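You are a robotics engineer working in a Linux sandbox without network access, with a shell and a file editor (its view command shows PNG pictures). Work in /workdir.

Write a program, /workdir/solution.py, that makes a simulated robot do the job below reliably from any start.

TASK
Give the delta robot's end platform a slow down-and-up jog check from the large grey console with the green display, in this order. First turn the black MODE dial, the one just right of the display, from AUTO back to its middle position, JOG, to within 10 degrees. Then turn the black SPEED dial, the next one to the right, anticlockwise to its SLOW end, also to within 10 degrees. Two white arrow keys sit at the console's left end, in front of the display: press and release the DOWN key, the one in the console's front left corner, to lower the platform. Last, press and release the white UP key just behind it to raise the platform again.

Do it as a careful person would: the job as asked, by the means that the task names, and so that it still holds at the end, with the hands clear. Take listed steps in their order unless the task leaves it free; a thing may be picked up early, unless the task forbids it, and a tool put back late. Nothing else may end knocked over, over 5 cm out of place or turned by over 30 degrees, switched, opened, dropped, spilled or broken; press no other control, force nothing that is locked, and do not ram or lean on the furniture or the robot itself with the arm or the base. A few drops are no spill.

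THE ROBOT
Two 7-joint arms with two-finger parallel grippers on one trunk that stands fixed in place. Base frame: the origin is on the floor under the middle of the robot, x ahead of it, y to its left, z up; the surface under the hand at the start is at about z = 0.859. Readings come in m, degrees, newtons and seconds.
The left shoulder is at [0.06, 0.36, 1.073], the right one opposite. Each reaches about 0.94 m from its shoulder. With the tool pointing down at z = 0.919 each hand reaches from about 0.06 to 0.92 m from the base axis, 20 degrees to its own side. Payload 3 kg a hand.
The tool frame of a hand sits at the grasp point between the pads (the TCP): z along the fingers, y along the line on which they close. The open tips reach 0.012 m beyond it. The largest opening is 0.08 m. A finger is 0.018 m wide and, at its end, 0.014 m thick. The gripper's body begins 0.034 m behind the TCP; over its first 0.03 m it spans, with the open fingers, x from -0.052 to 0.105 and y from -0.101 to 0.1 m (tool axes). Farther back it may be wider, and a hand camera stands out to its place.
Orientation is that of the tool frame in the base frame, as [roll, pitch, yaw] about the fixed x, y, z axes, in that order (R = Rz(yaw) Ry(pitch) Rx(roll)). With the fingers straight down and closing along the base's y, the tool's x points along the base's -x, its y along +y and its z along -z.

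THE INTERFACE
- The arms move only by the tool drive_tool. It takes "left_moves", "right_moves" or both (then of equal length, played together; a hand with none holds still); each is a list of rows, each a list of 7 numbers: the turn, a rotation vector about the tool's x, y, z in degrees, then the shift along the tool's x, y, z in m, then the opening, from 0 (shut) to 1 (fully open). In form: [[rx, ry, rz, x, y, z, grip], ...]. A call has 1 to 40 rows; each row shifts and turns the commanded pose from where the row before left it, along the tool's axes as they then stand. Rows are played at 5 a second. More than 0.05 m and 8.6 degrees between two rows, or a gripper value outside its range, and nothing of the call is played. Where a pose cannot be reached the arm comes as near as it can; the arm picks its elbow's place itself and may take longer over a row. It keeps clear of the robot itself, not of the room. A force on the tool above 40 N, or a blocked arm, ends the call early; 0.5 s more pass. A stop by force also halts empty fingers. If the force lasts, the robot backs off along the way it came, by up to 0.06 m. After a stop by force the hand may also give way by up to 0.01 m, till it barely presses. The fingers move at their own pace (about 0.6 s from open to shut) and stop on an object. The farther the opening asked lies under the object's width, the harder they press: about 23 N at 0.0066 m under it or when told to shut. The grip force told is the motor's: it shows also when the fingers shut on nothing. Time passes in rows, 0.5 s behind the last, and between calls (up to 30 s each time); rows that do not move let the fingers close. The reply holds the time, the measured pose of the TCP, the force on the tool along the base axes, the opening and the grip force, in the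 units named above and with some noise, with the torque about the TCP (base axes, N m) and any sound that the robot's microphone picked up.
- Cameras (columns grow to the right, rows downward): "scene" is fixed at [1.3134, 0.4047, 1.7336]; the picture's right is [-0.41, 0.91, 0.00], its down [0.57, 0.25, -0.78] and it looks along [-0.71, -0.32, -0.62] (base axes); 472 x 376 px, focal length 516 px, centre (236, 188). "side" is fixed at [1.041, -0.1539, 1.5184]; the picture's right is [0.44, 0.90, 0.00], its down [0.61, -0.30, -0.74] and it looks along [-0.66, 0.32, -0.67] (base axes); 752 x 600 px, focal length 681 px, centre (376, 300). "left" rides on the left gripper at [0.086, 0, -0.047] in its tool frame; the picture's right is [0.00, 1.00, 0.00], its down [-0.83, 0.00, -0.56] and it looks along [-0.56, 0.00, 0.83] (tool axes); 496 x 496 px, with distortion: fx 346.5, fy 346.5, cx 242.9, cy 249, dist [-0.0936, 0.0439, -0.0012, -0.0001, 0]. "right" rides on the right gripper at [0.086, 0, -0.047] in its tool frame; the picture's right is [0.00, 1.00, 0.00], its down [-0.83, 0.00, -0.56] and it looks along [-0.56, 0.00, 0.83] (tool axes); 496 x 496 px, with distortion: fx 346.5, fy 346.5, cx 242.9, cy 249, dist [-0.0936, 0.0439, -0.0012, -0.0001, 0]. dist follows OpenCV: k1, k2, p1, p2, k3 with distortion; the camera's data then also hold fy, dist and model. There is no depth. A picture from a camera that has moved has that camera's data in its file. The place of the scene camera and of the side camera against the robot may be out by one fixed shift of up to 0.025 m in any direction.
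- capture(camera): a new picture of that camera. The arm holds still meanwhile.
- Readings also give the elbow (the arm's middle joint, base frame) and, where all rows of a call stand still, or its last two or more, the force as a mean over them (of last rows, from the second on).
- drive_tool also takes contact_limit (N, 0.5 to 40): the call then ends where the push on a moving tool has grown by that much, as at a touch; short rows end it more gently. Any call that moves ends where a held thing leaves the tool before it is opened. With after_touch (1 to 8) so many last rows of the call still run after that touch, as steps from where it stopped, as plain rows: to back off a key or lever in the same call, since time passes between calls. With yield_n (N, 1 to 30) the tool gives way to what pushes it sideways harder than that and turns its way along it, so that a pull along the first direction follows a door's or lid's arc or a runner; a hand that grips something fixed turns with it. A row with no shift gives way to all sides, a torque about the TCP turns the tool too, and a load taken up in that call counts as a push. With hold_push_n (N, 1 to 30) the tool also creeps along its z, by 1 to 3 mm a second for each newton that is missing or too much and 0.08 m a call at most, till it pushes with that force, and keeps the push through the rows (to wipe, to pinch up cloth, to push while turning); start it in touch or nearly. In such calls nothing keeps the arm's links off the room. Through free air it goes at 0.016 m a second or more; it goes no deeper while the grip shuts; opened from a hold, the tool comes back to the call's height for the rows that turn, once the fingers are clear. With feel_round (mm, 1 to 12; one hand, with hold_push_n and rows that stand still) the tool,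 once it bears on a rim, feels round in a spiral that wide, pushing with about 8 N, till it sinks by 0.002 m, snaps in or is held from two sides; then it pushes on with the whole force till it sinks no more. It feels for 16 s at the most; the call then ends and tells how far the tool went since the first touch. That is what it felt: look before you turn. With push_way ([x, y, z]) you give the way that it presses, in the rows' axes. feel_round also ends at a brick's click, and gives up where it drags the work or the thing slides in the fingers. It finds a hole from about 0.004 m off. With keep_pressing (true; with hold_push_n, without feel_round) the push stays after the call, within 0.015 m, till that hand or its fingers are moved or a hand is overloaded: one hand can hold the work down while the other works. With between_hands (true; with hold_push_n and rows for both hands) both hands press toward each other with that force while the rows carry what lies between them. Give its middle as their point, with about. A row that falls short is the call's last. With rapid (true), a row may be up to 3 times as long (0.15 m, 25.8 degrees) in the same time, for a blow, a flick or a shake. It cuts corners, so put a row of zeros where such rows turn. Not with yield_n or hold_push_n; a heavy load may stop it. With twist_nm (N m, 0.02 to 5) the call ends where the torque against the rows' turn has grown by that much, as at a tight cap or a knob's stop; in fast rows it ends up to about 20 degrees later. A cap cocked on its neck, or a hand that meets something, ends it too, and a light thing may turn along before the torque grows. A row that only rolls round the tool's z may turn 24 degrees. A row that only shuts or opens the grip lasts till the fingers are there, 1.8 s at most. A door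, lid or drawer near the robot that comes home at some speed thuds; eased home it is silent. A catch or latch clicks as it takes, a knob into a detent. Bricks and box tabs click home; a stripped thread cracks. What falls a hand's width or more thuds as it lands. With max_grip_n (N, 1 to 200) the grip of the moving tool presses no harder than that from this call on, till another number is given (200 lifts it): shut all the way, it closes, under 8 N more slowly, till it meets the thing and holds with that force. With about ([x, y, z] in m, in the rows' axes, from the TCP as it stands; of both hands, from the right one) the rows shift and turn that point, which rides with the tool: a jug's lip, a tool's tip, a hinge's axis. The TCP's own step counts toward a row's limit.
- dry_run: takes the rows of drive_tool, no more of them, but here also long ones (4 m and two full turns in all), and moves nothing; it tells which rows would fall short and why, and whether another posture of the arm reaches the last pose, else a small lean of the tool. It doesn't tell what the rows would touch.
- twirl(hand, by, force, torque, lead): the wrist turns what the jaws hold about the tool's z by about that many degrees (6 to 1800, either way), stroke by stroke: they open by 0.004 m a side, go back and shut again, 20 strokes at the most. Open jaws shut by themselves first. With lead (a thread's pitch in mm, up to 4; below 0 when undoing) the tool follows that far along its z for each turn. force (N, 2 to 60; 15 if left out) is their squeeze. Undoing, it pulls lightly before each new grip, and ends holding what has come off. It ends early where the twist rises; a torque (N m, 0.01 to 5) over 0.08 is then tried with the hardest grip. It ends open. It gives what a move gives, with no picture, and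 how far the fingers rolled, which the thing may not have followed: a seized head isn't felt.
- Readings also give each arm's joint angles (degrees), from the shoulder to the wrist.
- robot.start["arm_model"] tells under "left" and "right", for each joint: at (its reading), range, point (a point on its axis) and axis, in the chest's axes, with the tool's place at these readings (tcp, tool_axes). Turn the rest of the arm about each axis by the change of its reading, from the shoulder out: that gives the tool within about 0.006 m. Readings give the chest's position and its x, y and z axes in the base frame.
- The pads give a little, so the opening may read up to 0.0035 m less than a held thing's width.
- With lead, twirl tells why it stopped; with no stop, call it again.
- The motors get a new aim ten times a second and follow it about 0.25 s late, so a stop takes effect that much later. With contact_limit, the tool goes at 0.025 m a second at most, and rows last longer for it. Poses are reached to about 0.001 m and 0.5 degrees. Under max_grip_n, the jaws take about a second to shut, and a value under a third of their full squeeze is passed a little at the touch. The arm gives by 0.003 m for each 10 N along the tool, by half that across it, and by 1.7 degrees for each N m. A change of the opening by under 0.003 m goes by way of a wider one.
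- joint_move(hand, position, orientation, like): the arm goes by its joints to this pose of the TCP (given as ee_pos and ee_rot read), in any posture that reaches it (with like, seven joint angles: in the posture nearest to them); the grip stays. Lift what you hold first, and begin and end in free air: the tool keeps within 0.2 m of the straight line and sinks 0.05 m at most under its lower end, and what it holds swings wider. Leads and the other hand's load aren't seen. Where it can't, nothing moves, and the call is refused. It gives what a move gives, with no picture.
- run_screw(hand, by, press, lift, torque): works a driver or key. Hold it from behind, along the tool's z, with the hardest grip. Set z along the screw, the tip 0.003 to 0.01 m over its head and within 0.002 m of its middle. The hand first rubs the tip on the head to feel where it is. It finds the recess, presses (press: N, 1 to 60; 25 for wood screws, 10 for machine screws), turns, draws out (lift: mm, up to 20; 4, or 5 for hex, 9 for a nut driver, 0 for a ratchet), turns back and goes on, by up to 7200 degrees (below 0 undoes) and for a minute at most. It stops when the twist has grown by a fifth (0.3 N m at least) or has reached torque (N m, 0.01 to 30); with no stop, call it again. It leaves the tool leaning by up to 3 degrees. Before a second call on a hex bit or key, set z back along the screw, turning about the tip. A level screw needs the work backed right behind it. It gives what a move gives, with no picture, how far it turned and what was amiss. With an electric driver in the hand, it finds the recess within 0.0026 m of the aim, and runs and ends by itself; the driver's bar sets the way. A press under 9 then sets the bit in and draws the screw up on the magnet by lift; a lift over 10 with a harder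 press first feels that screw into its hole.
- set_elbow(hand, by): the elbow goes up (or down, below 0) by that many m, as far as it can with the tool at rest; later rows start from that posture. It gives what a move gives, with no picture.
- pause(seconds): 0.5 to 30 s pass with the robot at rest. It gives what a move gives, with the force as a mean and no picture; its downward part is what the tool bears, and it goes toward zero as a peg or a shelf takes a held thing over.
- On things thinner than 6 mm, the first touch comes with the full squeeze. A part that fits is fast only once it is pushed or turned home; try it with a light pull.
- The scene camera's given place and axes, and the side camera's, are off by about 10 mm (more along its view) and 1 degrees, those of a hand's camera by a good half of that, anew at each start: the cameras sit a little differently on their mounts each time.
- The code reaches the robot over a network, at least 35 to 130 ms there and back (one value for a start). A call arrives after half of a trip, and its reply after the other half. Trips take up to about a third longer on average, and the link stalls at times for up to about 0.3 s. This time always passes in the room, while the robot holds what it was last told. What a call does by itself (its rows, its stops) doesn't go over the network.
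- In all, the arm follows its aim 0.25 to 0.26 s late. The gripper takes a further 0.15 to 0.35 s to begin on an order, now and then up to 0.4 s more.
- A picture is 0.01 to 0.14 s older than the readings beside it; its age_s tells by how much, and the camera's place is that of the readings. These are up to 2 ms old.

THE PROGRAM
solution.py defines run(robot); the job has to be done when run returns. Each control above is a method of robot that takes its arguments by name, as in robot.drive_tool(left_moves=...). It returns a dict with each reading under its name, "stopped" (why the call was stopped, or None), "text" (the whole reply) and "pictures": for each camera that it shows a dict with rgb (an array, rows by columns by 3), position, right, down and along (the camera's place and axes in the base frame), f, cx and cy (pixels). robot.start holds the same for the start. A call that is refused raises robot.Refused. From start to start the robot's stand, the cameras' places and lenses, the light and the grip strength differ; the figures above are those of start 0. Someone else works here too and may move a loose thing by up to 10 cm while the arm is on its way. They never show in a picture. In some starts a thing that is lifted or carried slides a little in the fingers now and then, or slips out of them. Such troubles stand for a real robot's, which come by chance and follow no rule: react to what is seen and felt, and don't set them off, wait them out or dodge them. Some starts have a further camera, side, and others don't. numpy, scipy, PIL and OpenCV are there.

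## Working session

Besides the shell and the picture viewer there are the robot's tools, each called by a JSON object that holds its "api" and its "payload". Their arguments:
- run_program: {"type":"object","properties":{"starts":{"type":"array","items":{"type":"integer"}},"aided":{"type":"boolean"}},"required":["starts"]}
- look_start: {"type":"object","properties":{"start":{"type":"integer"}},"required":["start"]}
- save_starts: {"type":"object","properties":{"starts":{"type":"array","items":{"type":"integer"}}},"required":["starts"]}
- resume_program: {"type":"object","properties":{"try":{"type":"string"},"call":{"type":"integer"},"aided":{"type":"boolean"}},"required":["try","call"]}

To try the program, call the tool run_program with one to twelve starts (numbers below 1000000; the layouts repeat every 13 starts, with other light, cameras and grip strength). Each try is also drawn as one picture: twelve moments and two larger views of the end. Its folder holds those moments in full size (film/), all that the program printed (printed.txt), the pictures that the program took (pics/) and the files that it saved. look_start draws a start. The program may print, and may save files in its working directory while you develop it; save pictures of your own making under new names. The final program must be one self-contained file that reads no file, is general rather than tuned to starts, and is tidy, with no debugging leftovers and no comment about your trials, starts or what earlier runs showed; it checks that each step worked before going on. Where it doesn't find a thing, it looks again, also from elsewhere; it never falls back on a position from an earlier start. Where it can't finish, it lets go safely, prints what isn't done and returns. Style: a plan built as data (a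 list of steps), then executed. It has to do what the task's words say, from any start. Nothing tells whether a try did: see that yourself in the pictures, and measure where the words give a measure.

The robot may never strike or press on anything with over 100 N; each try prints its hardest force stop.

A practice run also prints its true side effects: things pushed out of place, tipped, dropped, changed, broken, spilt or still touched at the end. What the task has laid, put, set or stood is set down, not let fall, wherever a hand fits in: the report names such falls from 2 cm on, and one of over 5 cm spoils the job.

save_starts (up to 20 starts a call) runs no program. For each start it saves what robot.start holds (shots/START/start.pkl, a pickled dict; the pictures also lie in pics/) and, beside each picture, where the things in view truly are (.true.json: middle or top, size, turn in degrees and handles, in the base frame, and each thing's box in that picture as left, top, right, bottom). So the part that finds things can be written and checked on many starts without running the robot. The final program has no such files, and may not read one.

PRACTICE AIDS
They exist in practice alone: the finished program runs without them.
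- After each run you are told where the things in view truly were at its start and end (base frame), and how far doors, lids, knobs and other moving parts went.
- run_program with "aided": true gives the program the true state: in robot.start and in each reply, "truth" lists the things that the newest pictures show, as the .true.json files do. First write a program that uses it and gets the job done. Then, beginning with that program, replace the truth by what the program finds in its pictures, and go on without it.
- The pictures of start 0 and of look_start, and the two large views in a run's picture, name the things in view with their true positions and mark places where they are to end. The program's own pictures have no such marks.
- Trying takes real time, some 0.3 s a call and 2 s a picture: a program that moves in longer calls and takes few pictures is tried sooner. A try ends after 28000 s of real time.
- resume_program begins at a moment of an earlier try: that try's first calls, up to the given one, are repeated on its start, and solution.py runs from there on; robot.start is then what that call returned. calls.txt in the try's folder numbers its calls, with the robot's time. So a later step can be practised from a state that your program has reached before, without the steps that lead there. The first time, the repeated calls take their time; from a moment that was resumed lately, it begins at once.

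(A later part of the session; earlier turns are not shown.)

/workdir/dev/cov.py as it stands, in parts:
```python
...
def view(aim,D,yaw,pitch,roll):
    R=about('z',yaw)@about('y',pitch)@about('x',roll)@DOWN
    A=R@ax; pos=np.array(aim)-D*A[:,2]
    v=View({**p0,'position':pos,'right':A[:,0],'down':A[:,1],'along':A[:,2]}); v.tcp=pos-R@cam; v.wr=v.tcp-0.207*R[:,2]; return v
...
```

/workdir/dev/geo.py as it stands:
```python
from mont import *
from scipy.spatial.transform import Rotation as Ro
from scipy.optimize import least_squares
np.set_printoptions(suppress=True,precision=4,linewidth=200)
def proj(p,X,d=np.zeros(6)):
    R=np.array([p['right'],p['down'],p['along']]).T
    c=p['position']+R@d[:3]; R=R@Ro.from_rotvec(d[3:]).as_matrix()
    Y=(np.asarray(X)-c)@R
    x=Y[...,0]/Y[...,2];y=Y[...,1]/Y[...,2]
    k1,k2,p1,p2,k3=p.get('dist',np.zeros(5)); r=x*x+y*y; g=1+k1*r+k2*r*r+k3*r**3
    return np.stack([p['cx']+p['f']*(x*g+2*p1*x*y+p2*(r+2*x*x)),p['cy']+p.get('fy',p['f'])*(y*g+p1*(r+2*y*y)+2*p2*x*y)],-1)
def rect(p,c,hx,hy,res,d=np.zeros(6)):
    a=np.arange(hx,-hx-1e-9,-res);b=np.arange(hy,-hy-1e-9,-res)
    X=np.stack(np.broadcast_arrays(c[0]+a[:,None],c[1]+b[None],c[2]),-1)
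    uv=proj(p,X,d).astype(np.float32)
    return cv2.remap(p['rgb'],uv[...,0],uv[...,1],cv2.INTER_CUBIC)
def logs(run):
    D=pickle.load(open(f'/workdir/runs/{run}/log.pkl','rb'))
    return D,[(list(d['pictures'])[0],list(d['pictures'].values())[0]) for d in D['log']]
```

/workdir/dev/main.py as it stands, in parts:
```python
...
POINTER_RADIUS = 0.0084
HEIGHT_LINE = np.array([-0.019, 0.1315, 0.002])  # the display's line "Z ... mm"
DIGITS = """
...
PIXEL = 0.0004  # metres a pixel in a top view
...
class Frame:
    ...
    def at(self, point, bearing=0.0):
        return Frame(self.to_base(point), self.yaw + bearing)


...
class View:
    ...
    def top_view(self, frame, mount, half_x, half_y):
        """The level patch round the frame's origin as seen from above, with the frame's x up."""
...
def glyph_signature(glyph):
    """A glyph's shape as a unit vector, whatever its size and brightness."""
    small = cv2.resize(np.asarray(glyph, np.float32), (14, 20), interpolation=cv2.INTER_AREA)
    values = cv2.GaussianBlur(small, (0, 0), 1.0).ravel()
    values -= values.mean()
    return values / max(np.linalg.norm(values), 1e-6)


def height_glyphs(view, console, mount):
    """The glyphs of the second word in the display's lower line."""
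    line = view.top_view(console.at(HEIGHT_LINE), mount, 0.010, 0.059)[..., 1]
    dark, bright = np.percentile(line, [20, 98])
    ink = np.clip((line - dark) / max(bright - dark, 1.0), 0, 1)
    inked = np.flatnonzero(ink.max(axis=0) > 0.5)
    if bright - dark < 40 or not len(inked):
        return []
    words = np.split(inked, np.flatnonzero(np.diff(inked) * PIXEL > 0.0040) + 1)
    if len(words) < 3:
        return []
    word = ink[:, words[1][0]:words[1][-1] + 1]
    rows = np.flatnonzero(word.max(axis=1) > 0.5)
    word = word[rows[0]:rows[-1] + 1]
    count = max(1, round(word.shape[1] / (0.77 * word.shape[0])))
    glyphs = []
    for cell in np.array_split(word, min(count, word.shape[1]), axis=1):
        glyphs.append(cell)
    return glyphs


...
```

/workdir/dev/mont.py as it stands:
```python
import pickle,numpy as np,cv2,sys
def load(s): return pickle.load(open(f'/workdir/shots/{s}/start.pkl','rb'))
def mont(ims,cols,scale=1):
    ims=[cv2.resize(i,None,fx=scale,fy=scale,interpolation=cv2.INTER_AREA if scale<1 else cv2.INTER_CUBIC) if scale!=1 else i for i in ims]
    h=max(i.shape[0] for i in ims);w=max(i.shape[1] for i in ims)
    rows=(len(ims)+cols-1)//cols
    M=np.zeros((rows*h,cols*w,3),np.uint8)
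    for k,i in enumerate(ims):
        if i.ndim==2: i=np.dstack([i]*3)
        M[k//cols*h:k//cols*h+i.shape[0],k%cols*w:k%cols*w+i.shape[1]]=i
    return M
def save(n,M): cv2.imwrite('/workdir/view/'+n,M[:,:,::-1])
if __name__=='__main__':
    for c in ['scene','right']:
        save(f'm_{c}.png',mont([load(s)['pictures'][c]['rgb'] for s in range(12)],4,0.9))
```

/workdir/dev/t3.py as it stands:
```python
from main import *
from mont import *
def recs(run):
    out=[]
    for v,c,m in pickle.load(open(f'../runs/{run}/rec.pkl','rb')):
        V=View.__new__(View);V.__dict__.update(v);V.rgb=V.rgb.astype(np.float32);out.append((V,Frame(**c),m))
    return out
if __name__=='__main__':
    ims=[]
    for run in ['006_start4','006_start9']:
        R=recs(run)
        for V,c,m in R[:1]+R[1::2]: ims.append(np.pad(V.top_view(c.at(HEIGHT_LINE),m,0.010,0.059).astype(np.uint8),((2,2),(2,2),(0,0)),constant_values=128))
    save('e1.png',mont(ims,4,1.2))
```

```bash
cd /workdir/dev; sed -i 's/HEIGHT_LINE = np.array(\[-0.019, 0.1315, 0.002\])/HEIGHT_LINE = np.array([-0.020, 0.130, 0.005])/; s/mount, 0.010, 0.059)\[..., 1\]/mount, 0.011, 0.060)[..., 1]/' main.py; python3 - <<'E'
from t3 import *
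ims=[]
for run in ['007_start4','007_start3','007_start11']:
    R=recs(run)
    for V,c,m in R[:1]+R[1::2]+R[-2:-1]: ims.append(np.pad(V.top_view(c.at(HEIGHT_LINE),m,0.011,0.060).astype(np.uint8),((2,2),(2,2),(0,0)),constant_values=128))
save('e1.png',mont(ims,4,1.2))
E
```

```text
(no output)
```

View /workdir/view/e1.png

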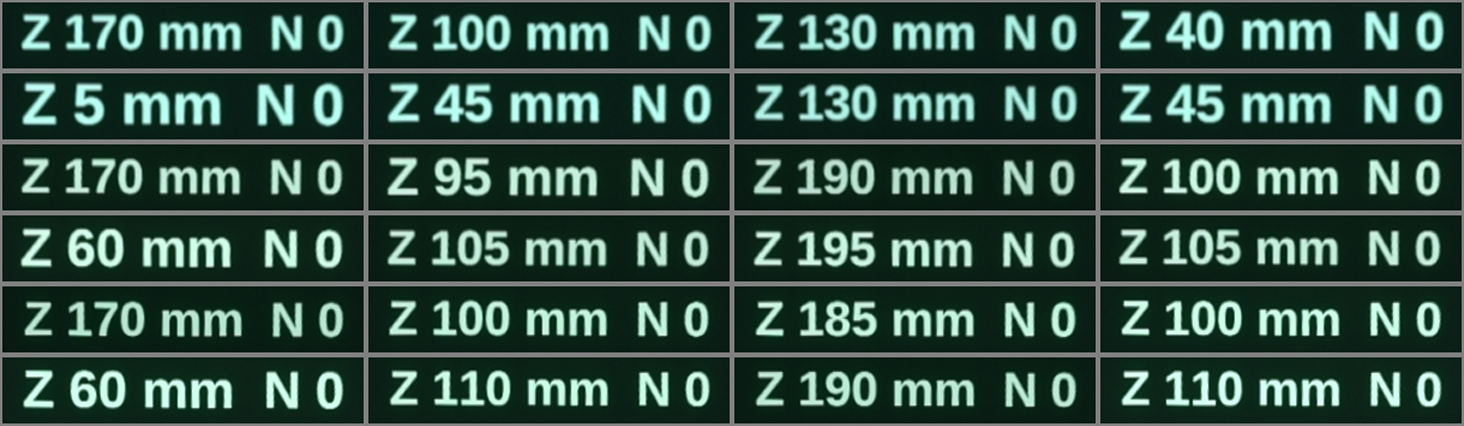

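```bash
cd /workdir; ls; ls dev; cat dev/main.py
```

```text
dev
pics
runs
shots
solution.py
start0
view
a.py
b.py
cov.py
exp2.py
exp3.py
exp4.py
explore1.py
geo.py
main.py
mont.py
see.py
spy.py
t1.py
t2.py
t3.py
t4.py
"""Slow down-and-up jog check of the delta robot, done from its console.

The console is found by its coloured keys and measured with the camera of each hand that works on
it. The steps of PLAN are then done in order: a dial is checked by the pointer line on its bar, a
key by the platform's height on the display.
"""
import itertools
from dataclasses import dataclass

import cv2
import numpy as np
from scipy.optimize import least_squares
from scipy.spatial.transform import Rotation

# The console's shape, in metres. Its frame lies on the panel at the MODE dial's axis: x runs from
# the front edge to the back, y to the left, z up. Bearings are degrees anticlockwise from that x.
KEY_RADIUS = 0.011
COLOUR_KEYS = {  # the middle of the cap, and its hue
    "RESET": ((-0.150, -0.120, 0.008), 222.0),
    "STOP": ((-0.150, -0.065, 0.008), 0.0),
    "HOME": ((-0.150, -0.010, 0.008), 46.0),
    "START": ((-0.086, -0.065, 0.008), 135.0),
}
ARROW_KEYS = {  # the middle of the top, and the bearing of the arrow on it
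    "DOWN": ((-0.150, 0.178, 0.012), 180.0),
    "UP": ((-0.080, 0.178, 0.012), 0.0),
    "LEFT": ((-0.114, 0.128, 0.012), 90.0),
    "RIGHT": ((-0.114, 0.042, 0.012), -90.0),
    "IN": ((-0.072, 0.085, 0.012), 0.0),
    "OUT": ((-0.158, 0.085, 0.012), 180.0),
}
KEYS = {name: np.array(place) for name, (place, _) in {**COLOUR_KEYS, **ARROW_KEYS}.items()}
KEY_RIM = KEY_RADIUS * np.array([(np.cos(a), np.sin(a)) for a in np.linspace(0, 2 * np.pi, 40)])
ARROW = np.array([(0.0080, 0.0), (-0.0050, 0.0073), (-0.0050, -0.0073)])
DIALS = {"MODE": np.array([0.0, 0.0, 0.027]), "SPEED": np.array([0.0, -0.102, 0.027])}  # bar tops
POINTER = np.array([(0.0055, 0.0011), (0.0055, -0.0011), (-0.0055, -0.0011), (-0.0055, 0.0011)])
POINTER_RADIUS = 0.0084
HEIGHT_LINE = np.array([-0.020, 0.130, 0.005])  # the display's line "Z ... mm"
DIGITS = """
@@DIGITS@@
"""

# The hand.
FINGERS_DOWN = np.diag([-1.0, 1.0, -1.0])
CAMERA_PLACE = np.array([0.086, 0.0, -0.047])
CAMERA_SIGHT = np.array([-0.562, 0.0, 0.827])
TIP_LENGTH = 0.012
FULL_OPENING = 0.08
UPWARD = np.array([0.0, 0.0, 1.0])

# Where to look from: (distance, yaw, pitch, roll) of the hand, against the console's axes.
SURVEY = [  # each with the point to look at
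    ((-0.12, 0.03, 0.0), (0.30, 0, 12, 0)),
    ((-0.12, -0.03, 0.0), (0.24, -50, 10, 0)),
    ((-0.12, 0.09, 0.0), (0.26, 0, 5, 25)),
    ((-0.12, -0.03, 0.0), (0.26, 0, 5, -25)),
    ((-0.12, 0.09, 0.0), (0.24, 50, 10, 0)),
]
CLOSE_LOOKS = [(0.15, 0, 0, 0), (0.18, 20, 0, 0), (0.18, -20, 0, 0), (0.21, 0, -8, 0)]
LOOKOUTS = [(0.45, 0.10), (0.62, 0.10), (0.62, 0.35), (0.35, 0.35)]  # ahead, and to its own side
REST = (0.45, 0.38)

PIXEL = 0.0004  # metres a pixel in a top view
ATTEMPTS = 3
DIAL_TOLERANCE = 5.0  # degrees
DIAL_OPENING = 0.032
DIAL_GRIP_DEPTH = 0.015  # of the fingertips under the top of the bar
LEAST_JOG = 10  # mm on the display


class Trouble(Exception):
    """A step did not work out."""


def about(axis, degrees):
    return Rotation.from_euler(axis, degrees, degrees=True).as_matrix()


def hand_axes(yaw, pitch=0.0, roll=0.0):
    return about("z", yaw) @ about("y", pitch) @ about("x", roll) @ FINGERS_DOWN


@dataclass
class Frame:
    """A level frame in the base frame."""

    origin: np.ndarray
    yaw: float

    def to_base(self, points):
        return self.origin + np.asarray(points) @ about("z", self.yaw).T

    def at(self, point, bearing=0.0):
        return Frame(self.to_base(point), self.yaw + bearing)


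# ------------------------------------------------------------------------------------------ seeing


class View:
    """A picture with its camera. A mount is the camera's shift and turn from its given pose."""

    def __init__(self, picture):
        self.rgb = np.asarray(picture["rgb"], np.float32)
        self.position = np.asarray(picture["position"], float)
        self.axes = np.array([picture["right"], picture["down"], picture["along"]], float).T
        self.focal = np.array([picture["f"], picture.get("fy", picture["f"])], float)
        self.centre = np.array([picture["cx"], picture["cy"]], float)
        self.dist = np.asarray(picture.get("dist", np.zeros(5)), float)

    def project(self, points, mount):
        axes = self.axes @ Rotation.from_rotvec(mount[3:]).as_matrix()
        local = (points - self.position - self.axes @ mount[:3]) @ axes
        depth = np.maximum(local[..., 2], 1e-3)
        x, y = local[..., 0] / depth, local[..., 1] / depth
        k1, k2, p1, p2, k3 = self.dist
        r2 = x * x + y * y
        radial = 1 + r2 * (k1 + r2 * (k2 + r2 * k3))
        bent = [x * radial + 2 * p1 * x * y + p2 * (r2 + 2 * x * x),
                y * radial + 2 * p2 * x * y + p1 * (r2 + 2 * y * y)]
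        return self.centre + self.focal * np.stack(bent, axis=-1)

    def rays(self, pixels):
        (fx, fy), (cx, cy) = self.focal, self.centre
        matrix = np.array([[fx, 0, cx], [0, fy, cy], [0, 0, 1]])
        flat = cv2.undistortPoints(np.reshape(pixels, (-1, 1, 2)), matrix, self.dist)
        return np.c_[flat.reshape(-1, 2), np.ones(len(flat))] @ self.axes.T

    def shows(self, points, mount):
        pixels = self.project(points, mount)
        return bool(np.all((pixels >= 0) & (pixels <= np.array(self.rgb.shape[1::-1]) - 1)))

    def top_view(self, frame, mount, half_x, half_y):
        """The level patch round the frame's origin as seen from above, with the frame's x up."""
        rows, columns = round(half_x / PIXEL), round(half_y / PIXEL)
        x, y = np.mgrid[rows:-rows - 1:-1, columns:-columns - 1:-1] * PIXEL
        points = frame.to_base(np.stack([x, y, np.zeros_like(x)], axis=-1))
        pixels = self.project(points, mount).astype(np.float32)
        return cv2.remap(self.rgb, pixels, None, cv2.INTER_LINEAR, borderMode=cv2.BORDER_REPLICATE)


def colour_share(rgb, hue):
    """How surely each pixel has that hue, from 0 to 1."""
    hsv = cv2.cvtColor(cv2.GaussianBlur(rgb, (0, 0), 0.8), cv2.COLOR_RGB2HSV)
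    off = np.abs((hsv[..., 0] - hue + 180) % 360 - 180)
    vivid = np.clip((hsv[..., 1] - 0.2) / 0.15, 0, 1) * (hsv[..., 2] > 25)
    return np.clip((32 - off) / 10, 0, 1) * vivid


def stencil(outline, half_x, half_y):
    """A filled outline as it shows in a top view of that size."""
    fine = 8
    size = np.array([2 * round(half_y / PIXEL) + 1, 2 * round(half_x / PIXEL) + 1])
    canvas = np.zeros(size[::-1] * fine, np.float32)
    corners = (size * fine - 1) / 2 - outline[:, ::-1] * fine / PIXEL
    cv2.fillPoly(canvas, [np.round(corners).astype(np.int32)], 1.0)
    return cv2.GaussianBlur(cv2.resize(canvas, size, interpolation=cv2.INTER_AREA), (0, 0), 1.0)


def best_match(patch, pattern):
    """The score of the pattern's best place in a top view, and that place from the view's middle."""
    scores = cv2.matchTemplate(patch.astype(np.float32), pattern, cv2.TM_CCOEFF_NORMED)
    _, score, _, (column, row) = cv2.minMaxLoc(scores)
    if not (0 < row < scores.shape[0] - 1 and 0 < column < scores.shape[1] - 1):
        return 0.0, np.zeros(3)
    lines = [scores[row - 1:row + 2, column], scores[row, column - 1:column + 2]]
    peak = np.array([row, column]) + [(c - a) / max(4 * b - 2 * a - 2 * c, 1e-6) for a, b, c in lines]
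    return score, np.append((np.array(scores.shape) - 1) / 2 - peak, 0) * PIXEL


def find_key(view, console, mount, name, reach):
    """The place of that key in the base frame, within reach of where it should be, or None."""
    if not view.shows(console.to_base(KEYS[name]), mount):
        return None
    if name in COLOUR_KEYS:
        frame, outline, half = console.at(KEYS[name]), KEY_RIM, 0.015
        patch = colour_share(view.top_view(frame, mount, half + reach, half + reach), COLOUR_KEYS[name][1])
    else:
        frame, outline, half = console.at(*ARROW_KEYS[name]), ARROW, 0.008
        patch = -view.top_view(frame, mount, half + reach, half + reach).mean(axis=2)
    score, shift = best_match(patch, stencil(outline, half, half))
    rim = frame.to_base(shift + np.c_[KEY_RIM, np.zeros(len(KEY_RIM))])
    return frame.to_base(shift) if score > 0.75 and view.shows(rim, mount) else None


def find_keys(view, console, mount, reach):
    """The pixels of the keys that the picture shows."""
    places = {name: find_key(view, console, mount, name, reach) for name in KEYS}
    return {name: view.project(place, mount) for name, place in places.items() if place is not None}


def colour_blobs(view, hue):
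    """The middle pixels of the largest compact patches of that hue."""
    mask = (colour_share(view.rgb, hue) > 0.5).astype(np.uint8)
    _, _, stats, middles = cv2.connectedComponentsWithStats(mask)
    blobs = [(area, middle) for (_, _, w, h, area), middle in zip(stats[1:], middles[1:])
             if 12 <= area <= 5000 and max(w, h) < 2.5 * min(w, h) and area > 0.45 * w * h]
    return [middle for _, middle in sorted(blobs, key=lambda blob: -blob[0])[:10]]


def spot_console(view):
    """The console's rough frame, from the pattern of its four coloured keys, or None."""
    hits = []  # for each key, where the rays of its blobs are a metre under the camera, as x + iy
    for _, hue in COLOUR_KEYS.values():
        blobs = colour_blobs(view, hue)
        if not blobs:
            return None
        hits.append([complex(x, y) / -z for x, y, z in view.rays(blobs) if z < -0.1])
    places = np.array([KEYS[name] for name in COLOUR_KEYS])
    layout = places[:, 0] + 1j * places[:, 1]
    spread = layout - layout.mean()
    guesses = []
    for seen in map(np.array, itertools.product(*hits)):
        gain = np.vdot(spread, seen) / np.vdot(spread, spread)
        drop = 1 / max(abs(gain), 1e-6)
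        misfit = np.abs(seen - seen.mean() - gain * spread).max() * drop
        if misfit < 0.006 and 0.08 < drop < 1.5:
            foot = (seen.mean() - gain * layout.mean()) * drop
            origin = view.position + [foot.real, foot.imag, -drop - places[0, 2]]
            guesses.append((misfit, Frame(origin, np.degrees(np.angle(gain)))))
    return min(guesses, key=lambda guess: guess[0])[1] if guesses else None


def fit_console(views, console):
    """The console's frame and the camera's mount that fit the keys in one hand's pictures."""
    mount = np.zeros(6)
    mount_doubt = np.array([0.006] * 3 + [np.radians(0.7)] * 3)
    pixel_doubt = 0.7

    def misses(values):
        frame = Frame(values[:3], values[3])
        return np.array([view.project(frame.to_base(KEYS[name]), values[4:]) - pixel
                         for view, name, pixel in sightings])

    def cost(values):
        return np.r_[misses(values).ravel() / pixel_doubt, values[4:] / mount_doubt]

    for reach in (0.020, 0.008, 0.004):
        sightings = [(view, name, pixel) for view in views
                     for name, pixel in find_keys(view, console, mount, reach).items()]
        if len(sightings) < 2 * len(views):
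            raise Trouble("too few of the console's keys were seen")
        fit = least_squares(cost, np.r_[console.origin, console.yaw, mount], loss="soft_l1", x_scale="jac")
        console, mount = Frame(fit.x[:3], fit.x[3]), fit.x[4:]
    print('fit',len(sightings),np.percentile(np.linalg.norm(misses(fit.x), axis=1),[50,90,100]))
    doubt = np.sqrt(np.diag(np.linalg.pinv(fit.jac.T @ fit.jac))[:3])
    if np.median(np.linalg.norm(misses(fit.x), axis=1)) > 2.0 or doubt.max() > 0.0015:
        raise Trouble("the pictures do not fix the console's place well enough")
    return console, mount


def read_pointer(view, console, mount, dial):
    """The bearing of the white line on the dial's bar, or None."""
    pattern = stencil(POINTER, 0.0068, 0.0032)
    bearings = np.arange(-70.0, 71.0)
    scores = []
    for bearing in bearings:
        frame = console.at(DIALS[dial], bearing).at([POINTER_RADIUS, 0, 0])
        scores.append(best_match(view.top_view(frame, mount, 0.0104, 0.0052).mean(axis=2), pattern)[0])
    scores = np.array(scores)
    if scores.max() < 0.7:
        return None
    near_best = np.abs(bearings - bearings[scores.argmax()]) < 10
    return float(np.average(bearings, weights=np.maximum(scores - scores.max() + 0.02, 0) * near_best))


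def glyph_signature(glyph):
    """A glyph's shape as a unit vector, whatever its size and brightness."""
    small = cv2.resize(np.asarray(glyph, np.float32), (14, 20), interpolation=cv2.INTER_AREA)
    values = cv2.GaussianBlur(small, (0, 0), 1.0).ravel()
    values -= values.mean()
    return values / max(np.linalg.norm(values), 1e-6)


def height_glyphs(view, console, mount):
    """The glyphs of the second word in the display's lower line."""
    line = view.top_view(console.at(HEIGHT_LINE), mount, 0.011, 0.060)[..., 1]
    dark, bright = np.percentile(line, [20, 98])
    ink = np.clip((line - dark) / max(bright - dark, 1.0), 0, 1)
    inked = np.flatnonzero(ink.max(axis=0) > 0.5)
    if bright - dark < 40 or not len(inked):
        return []
    words = np.split(inked, np.flatnonzero(np.diff(inked) * PIXEL > 0.0040) + 1)
    if len(words) < 3:
        return []
    word = ink[:, words[1][0]:words[1][-1] + 1]
    rows = np.flatnonzero(word.max(axis=1) > 0.5)
    word = word[rows[0]:rows[-1] + 1]
    count = max(1, round(word.shape[1] / (0.77 * word.shape[0])))
    glyphs = []
    for cell in np.array_split(word, min(count, word.shape[1]), axis=1):
        glyphs.append(cell)
    return glyphs


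def read_height(view, console, mount):
    """The platform's height in mm as the display gives it, or None."""
    return 0


# ------------------------------------------------------------------------------------------ moving


class Arm:
    """One arm, with what its own camera has measured of the console."""

    def __init__(self, robot, side):
        self.robot, self.side = robot, side
        self.reading = robot.start
        self.opening = FULL_OPENING
        self.outward = 1.0 if side == "left" else -1.0
        self.rest_height = self.position[2]
        self.console = self.mount = None

    @property
    def position(self):
        return np.array(self.reading[f"{self.side}_ee_pos"], float)

    @property
    def axes(self):
        return about("xyz", self.reading[f"{self.side}_ee_rot"])

    def row(self, turn=(0, 0, 0), shift=(0, 0, 0)):
        return [float(value) for value in (*turn, *shift, self.opening / FULL_OPENING)]

    def drive(self, rows, **limits):
        """Play the rows; gives why they were stopped, or None."""
        self.reading = self.robot.drive_tool(**{f"{self.side}_moves": rows}, **limits)
        return self.reading["stopped"]

    def move(self, position, axes, step=0.04, turn_step=8.0, **limits):
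        """Go straight to the pose; gives why the move was stopped, or None."""
        turn = Rotation.from_matrix(self.axes.T @ axes).as_rotvec(degrees=True)
        shift = self.axes.T @ (position - self.position)
        count = int(max(np.linalg.norm(shift) / step, np.linalg.norm(turn) / turn_step)) + 1
        turned = [Rotation.from_rotvec(turn * k / count, degrees=True) for k in range(count)]
        rows = [self.row(turn / count, so_far.inv().apply(shift / count)) for so_far in turned]
        for first in range(0, count, 40):
            if stopped := self.drive(rows[first:first + 40], **limits):
                return stopped
        return None

    def approach(self, position, axes):
        """Go gently to a pose close to the panel and trim the last millimetres."""
        for _ in range(5):
            if self.move(position, axes, step=0.005, contact_limit=6):
                raise Trouble(f"the {self.side} hand met something on its way down")
            if np.linalg.norm(self.position - position) < 0.001:
                return
        if np.linalg.norm(self.position - position) > 0.003:
            raise Trouble(f"the {self.side} hand does not get to the control")

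    def set_fingers(self, opening, **limits):
        """Open or shut the fingers; gives their opening."""
        self.opening = opening
        self.drive([self.row()] * 3, **limits)
        return self.reading[f"{self.side}_opening"]

    def rise(self, height):
        if self.position[2] < height:
            self.move(np.append(self.position[:2], height), self.axes, step=0.02)

    def rest(self):
        place = np.array([REST[0], REST[1] * self.outward, self.rest_height])
        if np.linalg.norm(self.position - place) > 0.02:
            self.rise(self.rest_height - 0.1)
            self.move(place, FINGERS_DOWN)

    def look(self):
        """A picture from the hand's camera, once the hand has come to rest."""
        self.drive([self.row()])
        return View(self.robot.capture(camera=self.side)["pictures"][self.side])

    def look_at(self, frame, distance, yaw, pitch, roll):
        """Aim the hand's camera at the frame's origin and take a picture."""
        axes = hand_axes(frame.yaw + yaw, pitch, roll)
        self.move(frame.origin - axes @ (CAMERA_PLACE + distance * CAMERA_SIGHT), axes)
        return self.look()

    def examine(self, point, bearing, read, *details):
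        """Look closely at a point of the console, from one place after another, till read tells."""
        for viewpoint in CLOSE_LOOKS:
            view = self.look_at(self.console.at(point, bearing), *viewpoint)
            if (result := read(view, self.console, self.mount, *details)) is not None:
                return result
        return None


# ----------------------------------------------------------------------------------------- the job


class Job:
    """The steps that a plan may name. Each returns once it has seen that it worked."""

    def __init__(self, robot):
        self.robot = robot
        self.arms = {side: Arm(robot, side) for side in ("right", "left")}
        self.console = None
        self.unused_pictures = dict(robot.start["pictures"])

    def search_views(self):
        """Pictures that may show the console: those at hand first, then new ones from elsewhere."""
        pictures, self.unused_pictures = self.unused_pictures, {}
        for camera in sorted(pictures, key=lambda camera: camera not in self.arms):
            yield View(pictures[camera])
        for arm in self.arms.values():
            arm.rest()
        for camera in self.robot.start["pictures"]:
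            yield View(self.robot.capture(camera=camera)["pictures"][camera])
        for arm in self.arms.values():
            for ahead, aside in LOOKOUTS:
                arm.move(np.array([ahead, aside * arm.outward, arm.rest_height]), FINGERS_DOWN)
                yield arm.look()
            arm.rest()

    def find_console(self):
        for view in self.search_views():
            console = spot_console(view)
            if console is not None and len(find_keys(view, console, np.zeros(6), 0.010)) > len(COLOUR_KEYS):
                self.console = console
                return "found"
        raise Trouble("no picture shows the console")

    def arm_for(self, point):
        """The arm nearest to a point of the console, with the console measured by its camera."""
        if self.console is None:
            self.find_console()
        arm = self.arms["left" if self.console.to_base(point)[1] > 0 else "right"]
        for other in self.arms.values():
            if other is not arm:
                other.rest()
        if arm.console is None:
            own_side = np.array([0.0, 0.03 * arm.outward, 0.0])
            views = [arm.look_at(self.console.at(own_side + aim), *viewpoint) for aim, viewpoint in SURVEY]
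            arm.console, arm.mount = fit_console(views, spot_console(views[0]) or self.console)
        return arm

    def turn_dial(self, dial, goal):
        arm = self.arm_for(DIALS[dial])
        arm.opening = DIAL_OPENING
        bearing = self.dial_bearing(arm, dial, 0.0)
        if abs(bearing - goal) > DIAL_TOLERANCE:
            self.twist(arm, dial, bearing, goal)
            bearing = self.dial_bearing(arm, dial, goal)
        if abs(bearing - goal) > DIAL_TOLERANCE:
            raise Trouble(f"the pointer is {bearing - goal:+.0f} degrees from its mark")
        return f"the pointer is {bearing - goal:+.1f} degrees from its mark"

    def dial_bearing(self, arm, dial, look_along):
        bearing = arm.examine(DIALS[dial], look_along, read_pointer, dial)
        if bearing is None:
            raise Trouble("the dial's pointer is not to be seen")
        return bearing

    def twist(self, arm, dial, bearing, goal):
        """Pinch the dial's bar from above, turn it and let go."""
        top = arm.console.to_base(DIALS[dial])
        hold = top + (TIP_LENGTH - DIAL_GRIP_DEPTH) * UPWARD
        axes = hand_axes(arm.console.yaw + bearing)
        arm.move(top + 0.04 * UPWARD, axes)
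        arm.approach(hold, axes)
        if not 0.003 < arm.set_fingers(0.0, max_grip_n=15) < 0.016:
            raise Trouble("the fingers did not shut on the dial's bar")
        turn = goal - bearing
        count = int(abs(turn) / 4) + 1
        arm.drive([arm.row(turn=(0, 0, -turn / count))] * count, twist_nm=0.5)
        arm.set_fingers(DIAL_OPENING)
        arm.rise(top[2] + 0.07)

    def press_key(self, key, hold_rows=3):
        arm = self.arm_for(KEYS[key])
        arm.opening = 0.0
        before = arm.examine(HEIGHT_LINE, 0.0, read_height)
        top = arm.examine(KEYS[key], 0.0, find_key, key, 0.005)
        if top is None:
            raise Trouble("the key is not to be seen")
        axes = hand_axes(arm.console.yaw)
        arm.move(top + 0.04 * UPWARD, axes)
        arm.approach(top + (TIP_LENGTH + 0.006) * UPWARD, axes)
        arm.drive([arm.row(shift=(0, 0, 0.0035))] * 4 + [arm.row()] * hold_rows, contact_limit=20)
        print(key,hold_rows,'depth',((top+TIP_LENGTH*UPWARD-arm.position)*1e3).round(1),arm.reading[arm.side+'_ft_force'],arm.reading.get('heard'),arm.reading['stopped'])
        arm.drive([arm.row(shift=(0, 0, -0.015))] * 2)
        arm.rise(top[2] + 0.07)
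        after = arm.examine(HEIGHT_LINE, 0.0, read_height)
        return f"{before} {after}"

    def clear_hands(self):
        for arm in self.arms.values():
            arm.rest()
        return "clear"
```

```bash
cd /workdir; cat dev/spy.py dev/exp3.py dev/t3.py dev/mont.py; ls -d */ ; ls runs 2>/dev/null
```

```text
class Spy:
    def __init__(s, robot):
        s._r = robot; s.start = robot.start; s.Refused = robot.Refused; s.lines = []
    def capture(s, **k):
        d = s._r.capture(**k); s.lines.append(f"capture {k}"); s.flush(); return d
    def flush(s):
        open('spy.txt', 'w').write('\n'.join(s.lines) + '\n')
    def drive_tool(s, **k):
        L = s._r.drive_tool(**k); h = 'left' if 'left_moves' in k else 'right'
        o = {a: b for a, b in k.items() if not a.endswith('moves')}
        extra = {a: v for a, v in L.items() if not a.startswith(('left', 'right', 'chest')) and a not in ('text', 'truth', 'pictures', 'time_s', 'stopped')}
        s.lines.append(f"{L['time_s']} {h[0]} n={len(k[h+'_moves'])} {o or ''} {L[h+'_ee_pos']} {L[h+'_ee_rot']} F{L[h+'_ft_force']} M{L[h+'_moment'][2]} g{L[h+'_opening']} {L['stopped'] or ''} {extra or ''}")
        s.flush(); return L
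def run(robot):
    import pickle
    np.set_printoptions(suppress=True,precision=2)
    m=np.array([t for t in robot.start['truth'] if t['name']=='mode dial'][0]['pivot'])
    robot=Spy(robot); job=Job(robot); job.find_console()
    print(job.turn_dial('MODE',0.)); print(job.turn_dial('SPEED',45.))
    rec=[]
    def rh(view,console,mount):
        rec.append((view.__dict__,console.__dict__,mount)); return 0
    globals()['read_height']=rh
    for k,n in [('DOWN',5),('UP',7),('DOWN',7),('DOWN',1),('UP',2),('UP',7)]:
        job.press_key(k,n)
    job.clear_hands()
    for a in job.arms.values(): print(a.side,(a.console.origin-m)*1e3,a.console.yaw)
    for r in rec: r[0]['rgb']=r[0]['rgb'].astype(np.uint8)
    pickle.dump(rec,open('rec.pkl','wb'))
from main import *
from mont import *
def recs(run):
    out=[]
    for v,c,m in pickle.load(open(f'../runs/{run}/rec.pkl','rb')):
        V=View.__new__(View);V.__dict__.update(v);V.rgb=V.rgb.astype(np.float32);out.append((V,Frame(**c),m))
    return out
if __name__=='__main__':
    ims=[]
    for run in ['006_start4','006_start9']:
        R=recs(run)
        for V,c,m in R[:1]+R[1::2]: ims.append(np.pad(V.top_view(c.at(HEIGHT_LINE),m,0.010,0.059).astype(np.uint8),((2,2),(2,2),(0,0)),constant_values=128))
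    save('e1.png',mont(ims,4,1.2))
import pickle,numpy as np,cv2,sys
def load(s): return pickle.load(open(f'/workdir/shots/{s}/start.pkl','rb'))
def mont(ims,cols,scale=1):
    ims=[cv2.resize(i,None,fx=scale,fy=scale,interpolation=cv2.INTER_AREA if scale<1 else cv2.INTER_CUBIC) if scale!=1 else i for i in ims]
    h=max(i.shape[0] for i in ims);w=max(i.shape[1] for i in ims)
    rows=(len(ims)+cols-1)//cols
    M=np.zeros((rows*h,cols*w,3),np.uint8)
    for k,i in enumerate(ims):
        if i.ndim==2: i=np.dstack([i]*3)
        M[k//cols*h:k//cols*h+i.shape[0],k%cols*w:k%cols*w+i.shape[1]]=i
    return M
def save(n,M): cv2.imwrite('/workdir/view/'+n,M[:,:,::-1])
if __name__=='__main__':
    for c in ['scene','right']:
        save(f'm_{c}.png',mont([load(s)['pictures'][c]['rgb'] for s in range(12)],4,0.9))
dev/
pics/
runs/
shots/
start0/
view/
002_start0
002_start1
003_start1
004_start2
004_start4
005_start2
006_start4
006_start9
007_start11
007_start3
007_start4
```

```bash
cd /workdir/dev; cat t4.py; cat > t5.py <<'EOF'
from t3 import *
VALS={'006_start4':[170,110,165,130,95,65,105,145,90,155,205,260],
'006_start9':[170,110,170,140,105,70,110,140,90,155,200,260],
'007_start4':[170,100,130,40,5,45,130],
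'007_start3':[170,95,190,100,60,105,195],
'007_start11':[170,100,185,100,60,110,190]}
def labelled():
    out=[]
    for run,v in VALS.items():
        R=recs(run)
        for i,r in enumerate(R):
            out.append((run,i,v[(i+1)//2],r))
    return out
if __name__=='__main__':
    ims=[]
    for run,i,val,(V,c,m) in labelled():
        g=height_glyphs(V,c,m)
        print(run,i,val,len(g),[x.shape for x in g], 'BAD' if len(g)!=len(str(val)) else '')
        if i%2==1 or i==0:
            ims.append(np.pad(V.top_view(c.at(HEIGHT_LINE),m,0.011,0.060).astype(np.uint8),((2,2),(2,2),(0,0)),constant_values=128))
    save('e2.png',mont(ims,5,1))
EOF
python t5.py
```

```text
from main import *
from geo import logs
np.set_printoptions(suppress=True,precision=2,linewidth=200)
D,L=logs('002_start0');m=D['m']
V=[View(p) for c,p in L if c=='right']
VL=[View(p) for c,p in L if c=='left']
k,mt=fit_console(V[:7],spot_console(View(D['start']['pictures']['right'])))
for z in (0.002,0.004,0.005,0.006,0.007):
    P=[]
    ref=V[0].top_view(k.at([-0.019,0.088,z]),mt,0.009,0.014)[...,1].copy()
    for i in (1,4,5,6,7,8):
        s,sh=best_match(V[i].top_view(k.at([-0.019,0.088,z]),mt,0.016,0.021)[...,1],ref); P.append([*sh[:2]*1e3,s])
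    print(z,np.array(P).ravel())
    g=V[0].top_view(k.at([-0.019,0.1315,z]),mt,0.011,0.061)[...,1]>120
    r=np.flatnonzero(g.any(1));c=np.flatnonzero(g.any(0));print('   centre',-0.019+(g.shape[0]//2-(r[0]+r[-1])/2)*PIXEL,0.1315+(g.shape[1]//2-(c[0]+c[-1])/2)*PIXEL,(r[-1]-r[0])*PIXEL,(c[-1]-c[0])*PIXEL)
006_start4 0 170 3 [(30, 22), (30, 21), (30, 21)] 
006_start4 1 110 3 [(29, 21), (29, 21), (29, 21)] 
006_start4 2 110 3 [(29, 22), (29, 21), (29, 21)] 
006_start4 3 165 3 [(29, 22), (29, 21), (29, 21)] 
006_start4 4 165 3 [(29, 22), (29, 21), (29, 21)] 
006_start4 5 130 3 [(30, 22), (30, 21), (30, 21)] 
006_start4 6 130 3 [(30, 22), (30, 21), (30, 21)] 
006_start4 7 95 2 [(33, 24), (33, 23)] 
006_start4 8 95 2 [(32, 24), (32, 23)] 
006_start4 9 65 2 [(32, 24), (32, 23)] 
006_start4 10 65 2 [(32, 24), (32, 23)] 
006_start4 11 105 3 [(29, 21), (29, 21), (29, 21)] 
006_start4 12 105 3 [(30, 22), (30, 21), (30, 21)] 
006_start4 13 145 3 [(30, 22), (30, 21), (30, 21)] 
006_start4 14 145 3 [(29, 22), (29, 21), (29, 21)] 
006_start4 15 90 2 [(32, 23), (32, 23)] 
006_start4 16 90 2 [(32, 23), (32, 23)] 
006_start4 17 155 3 [(29, 22), (29, 21), (29, 21)] 
006_start4 18 155 3 [(30, 22), (30, 22), (30, 21)] 
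006_start4 19 205 3 [(30, 22), (30, 22), (30, 22)] 
006_start4 20 205 3 [(30, 22), (30, 22), (30, 21)] 
006_start4 21 260 3 [(30, 22), (30, 22), (30, 21)] 
006_start9 0 170 3 [(29, 21), (29, 21), (29, 21)] 
006_start9 1 110 3 [(30, 22), (30, 21), (30, 21)] 
006_start9 2 110 3 [(29, 22), (29, 21), (29, 21)] 
006_start9 3 170 3 [(29, 21), (29, 21), (29, 21)] 
006_start9 4 170 3 [(30, 22), (30, 21), (30, 21)] 
006_start9 5 140 3 [(30, 22), (30, 21), (30, 21)] 
006_start9 6 140 3 [(29, 22), (29, 21), (29, 21)] 
006_start9 7 105 3 [(29, 22), (29, 21), (29, 21)] 
006_start9 8 105 3 [(30, 22), (30, 21), (30, 21)] 
006_start9 9 70 2 [(31, 23), (31, 22)] 
006_start9 10 70 2 [(32, 23), (32, 23)] 
006_start9 11 110 3 [(30, 22), (30, 21), (30, 21)] 
006_start9 12 110 3 [(29, 22), (29, 21), (29, 21)] 
006_start9 13 140 3 [(29, 21), (29, 21), (29, 21)] 
006_start9 14 140 3 [(30, 21), (30, 21), (30, 21)] 
006_start9 15 90 2 [(32, 23), (32, 23)] 
006_start9 16 90 2 [(32, 23), (32, 22)] 
006_start9 17 155 3 [(29, 22), (29, 21), (29, 21)] 
006_start9 18 155 3 [(29, 22), (29, 21), (29, 21)] 
006_start9 19 200 3 [(30, 22), (30, 21), (30, 21)] 
006_start9 20 200 3 [(30, 22), (30, 21), (30, 21)] 
006_start9 21 260 3 [(29, 22), (29, 22), (29, 21)] 
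007_start4 0 170 3 [(30, 22), (30, 21), (30, 21)] 
007_start4 1 100 3 [(30, 22), (30, 21), (30, 21)] 
007_start4 2 100 3 [(30, 22), (30, 21), (30, 21)] 
007_start4 3 130 3 [(30, 22), (30, 21), (30, 21)] 
007_start4 4 130 3 [(29, 22), (29, 21), (29, 21)] 
007_start4 5 40 2 [(32, 24), (32, 23)] 
007_start4 6 40 2 [(32, 24), (32, 23)] 
007_start4 7 5 1 [(34, 25)] 
007_start4 8 5 1 [(34, 24)] 
007_start4 9 45 2 [(32, 24), (32, 24)] 
007_start4 10 45 2 [(32, 24), (32, 24)] 
007_start4 11 130 3 [(29, 22), (29, 21), (29, 21)] 
007_start3 0 170 3 [(29, 21), (29, 21), (29, 21)] 
007_start3 1 95 2 [(32, 24), (32, 23)] 
007_start3 2 95 2 [(32, 24), (32, 23)] 
007_start3 3 190 3 [(28, 22), (28, 21), (28, 21)] 
007_start3 4 190 3 [(29, 22), (29, 21), (29, 21)] 
007_start3 5 100 3 [(29, 21), (29, 21), (29, 21)] 
007_start3 6 100 3 [(30, 22), (30, 21), (30, 21)] 
007_start3 7 60 2 [(32, 23), (32, 23)] 
007_start3 8 60 2 [(31, 23), (31, 23)] 
007_start3 9 105 3 [(30, 22), (30, 21), (30, 21)] 
007_start3 10 105 3 [(29, 22), (29, 21), (29, 21)] 
007_start3 11 195 3 [(29, 22), (29, 21), (29, 21)] 
007_start11 0 170 3 [(29, 21), (29, 21), (29, 21)] 
007_start11 1 100 3 [(29, 21), (29, 21), (29, 21)] 
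007_start11 2 100 3 [(29, 21), (29, 21), (29, 21)] 
007_start11 3 185 3 [(30, 21), (30, 21), (30, 21)] 
007_start11 4 185 3 [(30, 21), (30, 21), (30, 21)] 
007_start11 5 100 3 [(29, 21), (29, 21), (29, 21)] 
007_start11 6 100 3 [(29, 21), (29, 21), (29, 21)] 
007_start11 7 60 2 [(31, 23), (31, 22)] 
007_start11 8 60 2 [(31, 23), (31, 22)] 
007_start11 9 110 3 [(29, 21), (29, 21), (29, 21)] 
007_start11 10 110 3 [(29, 21), (29, 21), (29, 21)] 
007_start11 11 190 3 [(29, 21), (29, 21), (29, 21)] 
```

View /workdir/view/e2.png

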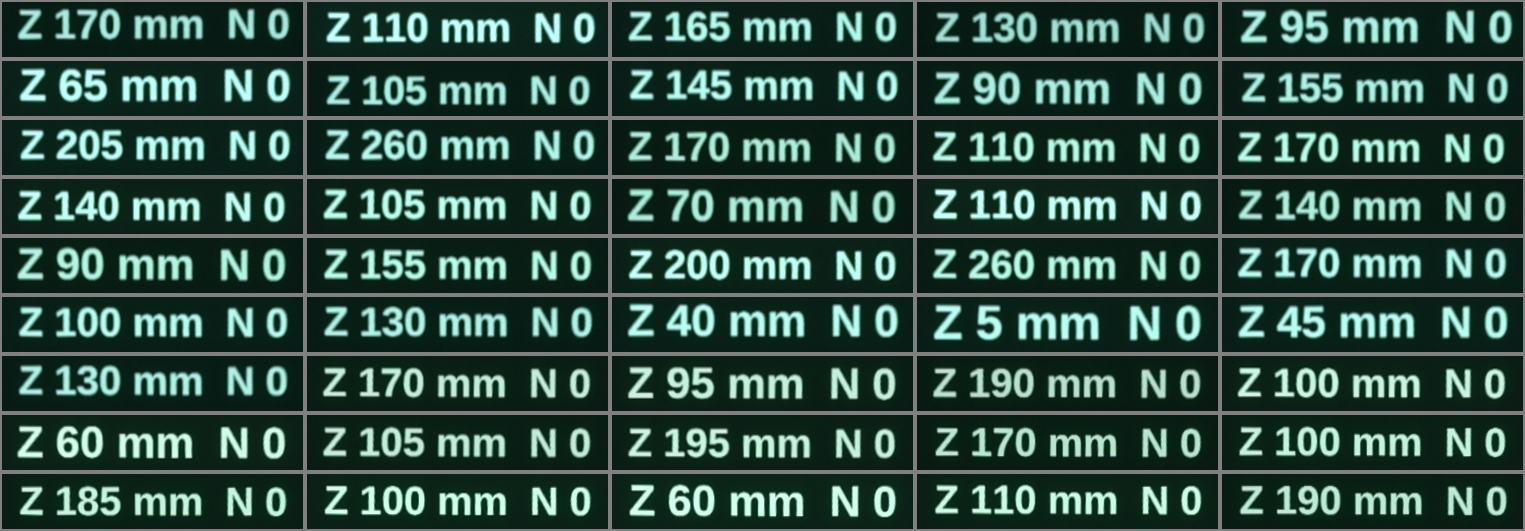

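```bash
cd /workdir/dev; python - <<'EOF'
import re
s=open('main.py').read()
old=s[s.index('def glyph_signature'):s.index('# ------------------------------------------------------------------------------------------ moving')]
new='''def glyph_signature(glyph):
    """A glyph's shape as a unit vector, whatever its size and brightness."""
    small = cv2.resize(np.asarray(glyph, np.float32), (16, 22), interpolation=cv2.INTER_AREA)
    values = cv2.GaussianBlur(small, (0, 0), 1.0).ravel()
    values -= values.mean()
    return values / max(np.linalg.norm(values), 1e-6)


def digit_signatures():
    shades = np.array([[".+#".index(mark) for mark in line if mark != " "] for line in DIGITS.strip().splitlines()])
    return np.array([glyph_signature(glyph) for glyph in np.hsplit(shades, 10)])


def crop_to_ink(ink):
    rows, columns = np.nonzero(ink > 0.5)
    return ink[rows.min():rows.max() + 1, columns.min():columns.max() + 1] if len(rows) else ink


def height_glyphs(view, console, mount):
    """The glyphs of the second word in the display's lower line."""
    line = view.top_view(console.at(HEIGHT_LINE), mount, 0.011, 0.060)[..., 1]
    dark, bright = np.percentile(line, [20, 98])
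    ink = np.clip((line - dark) / max(bright - dark, 1.0), 0, 1)
    inked = np.flatnonzero(ink.max(axis=0) > 0.5)
    words = np.split(inked, np.flatnonzero(np.diff(inked) * PIXEL > WORD_GAP) + 1)
    if bright - dark < 40 or len(words) < 3:
        return []
    word = crop_to_ink(ink[:, words[1][0]:words[1][-1] + 1])
    count = round(word.shape[1] / (DIGIT_PITCH * word.shape[0]))
    return [crop_to_ink(cell) for cell in np.array_split(word, count, axis=1)] if 1 <= count <= 3 else []


def read_height(view, console, mount):
    """The platform's height in mm as the display gives it, or None."""
    scores = [digit_signatures() @ glyph_signature(glyph) for glyph in height_glyphs(view, console, mount)]
    if not scores or min(map(max, scores)) < 0.8:
        return None
    return int("".join(str(score.argmax()) for score in scores))


'''
s=s.replace(old,new)
s=s.replace('''DIGITS = """
@@DIGITS@@''','''WORD_GAP = 0.004
DIGIT_PITCH = 0.72  # of a digit's height
DIGITS = """
@@DIGITS@@''')
open('main.py','w').write(s)
EOF
cat > t6.py <<'EOF'
from t5 import *
G={d:[] for d in range(10)}
for run,i,val,(V,c,m) in labelled():
    g=height_glyphs(V,c,m)
    assert len(g)==len(str(val))
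    for d,x in zip(str(val),g): G[int(d)].append(cv2.resize(x,(8,11),interpolation=cv2.INTER_AREA))
print({d:len(v) for d,v in G.items()})
T={d:np.mean(v,0) for d,v in G.items()}
lines=[]
for r in range(11):
    lines.append('  '.join(''.join('.' if x<0.27 else '+' if x<0.62 else '#' for x in T[d][r]) for d in range(10)))
art='\n'.join(lines);print(art);open('art.txt','w').write(art)
EOF
python t6.py
```

```text
{0: 69, 1: 60, 2: 6, 3: 5, 4: 10, 5: 33, 6: 10, 7: 9, 8: 2, 9: 12}
.+####+.  .+###...  .+####+.  .+####+.  ...+##+.  +######+  .+####+.  ########  .++##++.  .+####+.
.######.  +####+..  +######+  +######+  ...####.  +######+  .######+  ########  +######+  +######.
+##++##+  #####+..  ###++###  ##+++###  ..+####.  ###.....  +##+.##+  ....+##+  ###..###  ###++##+
###..###  +.+##+..  +++..###  .+..+##+  .+#####.  ###+++..  ##+.++..  ....+##.  ###..###  ##+..###
##+..+##  ..+##+..  ....+##+  ..++###+  .##++##.  #######.  ######+.  ...+##+.  .######.  ###..###
##+..+##  ..+##+..  ...+###.  ..+###+.  +##.+##.  ###+###+  #######+  ...###..  .######.  +#######
##+..+##  ..+##+..  ..####..  ...++##+  ##++###+  .....###  ###..###  ..+##+..  ###..###  .+######
###..###  ..+##+..  .###+...  ++...###  ########  .+...###  ##+..+##  ..###...  ##+..+##  .....###
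+##++##+  ..+##+..  +##++...  ##+.+###  +######+  ##+.+###  ###++###  ..##+...  ##+..###  +#+.+##+
.######.  #######+  ########  #######+  ....+##.  +######+  .######+  .+##+...  +######+  +######.
.+####+.  #######+  ########  .+####+.  ....+#+.  .+####+.  .+####+.  .+##+...  .++##++.  .+###+..
```

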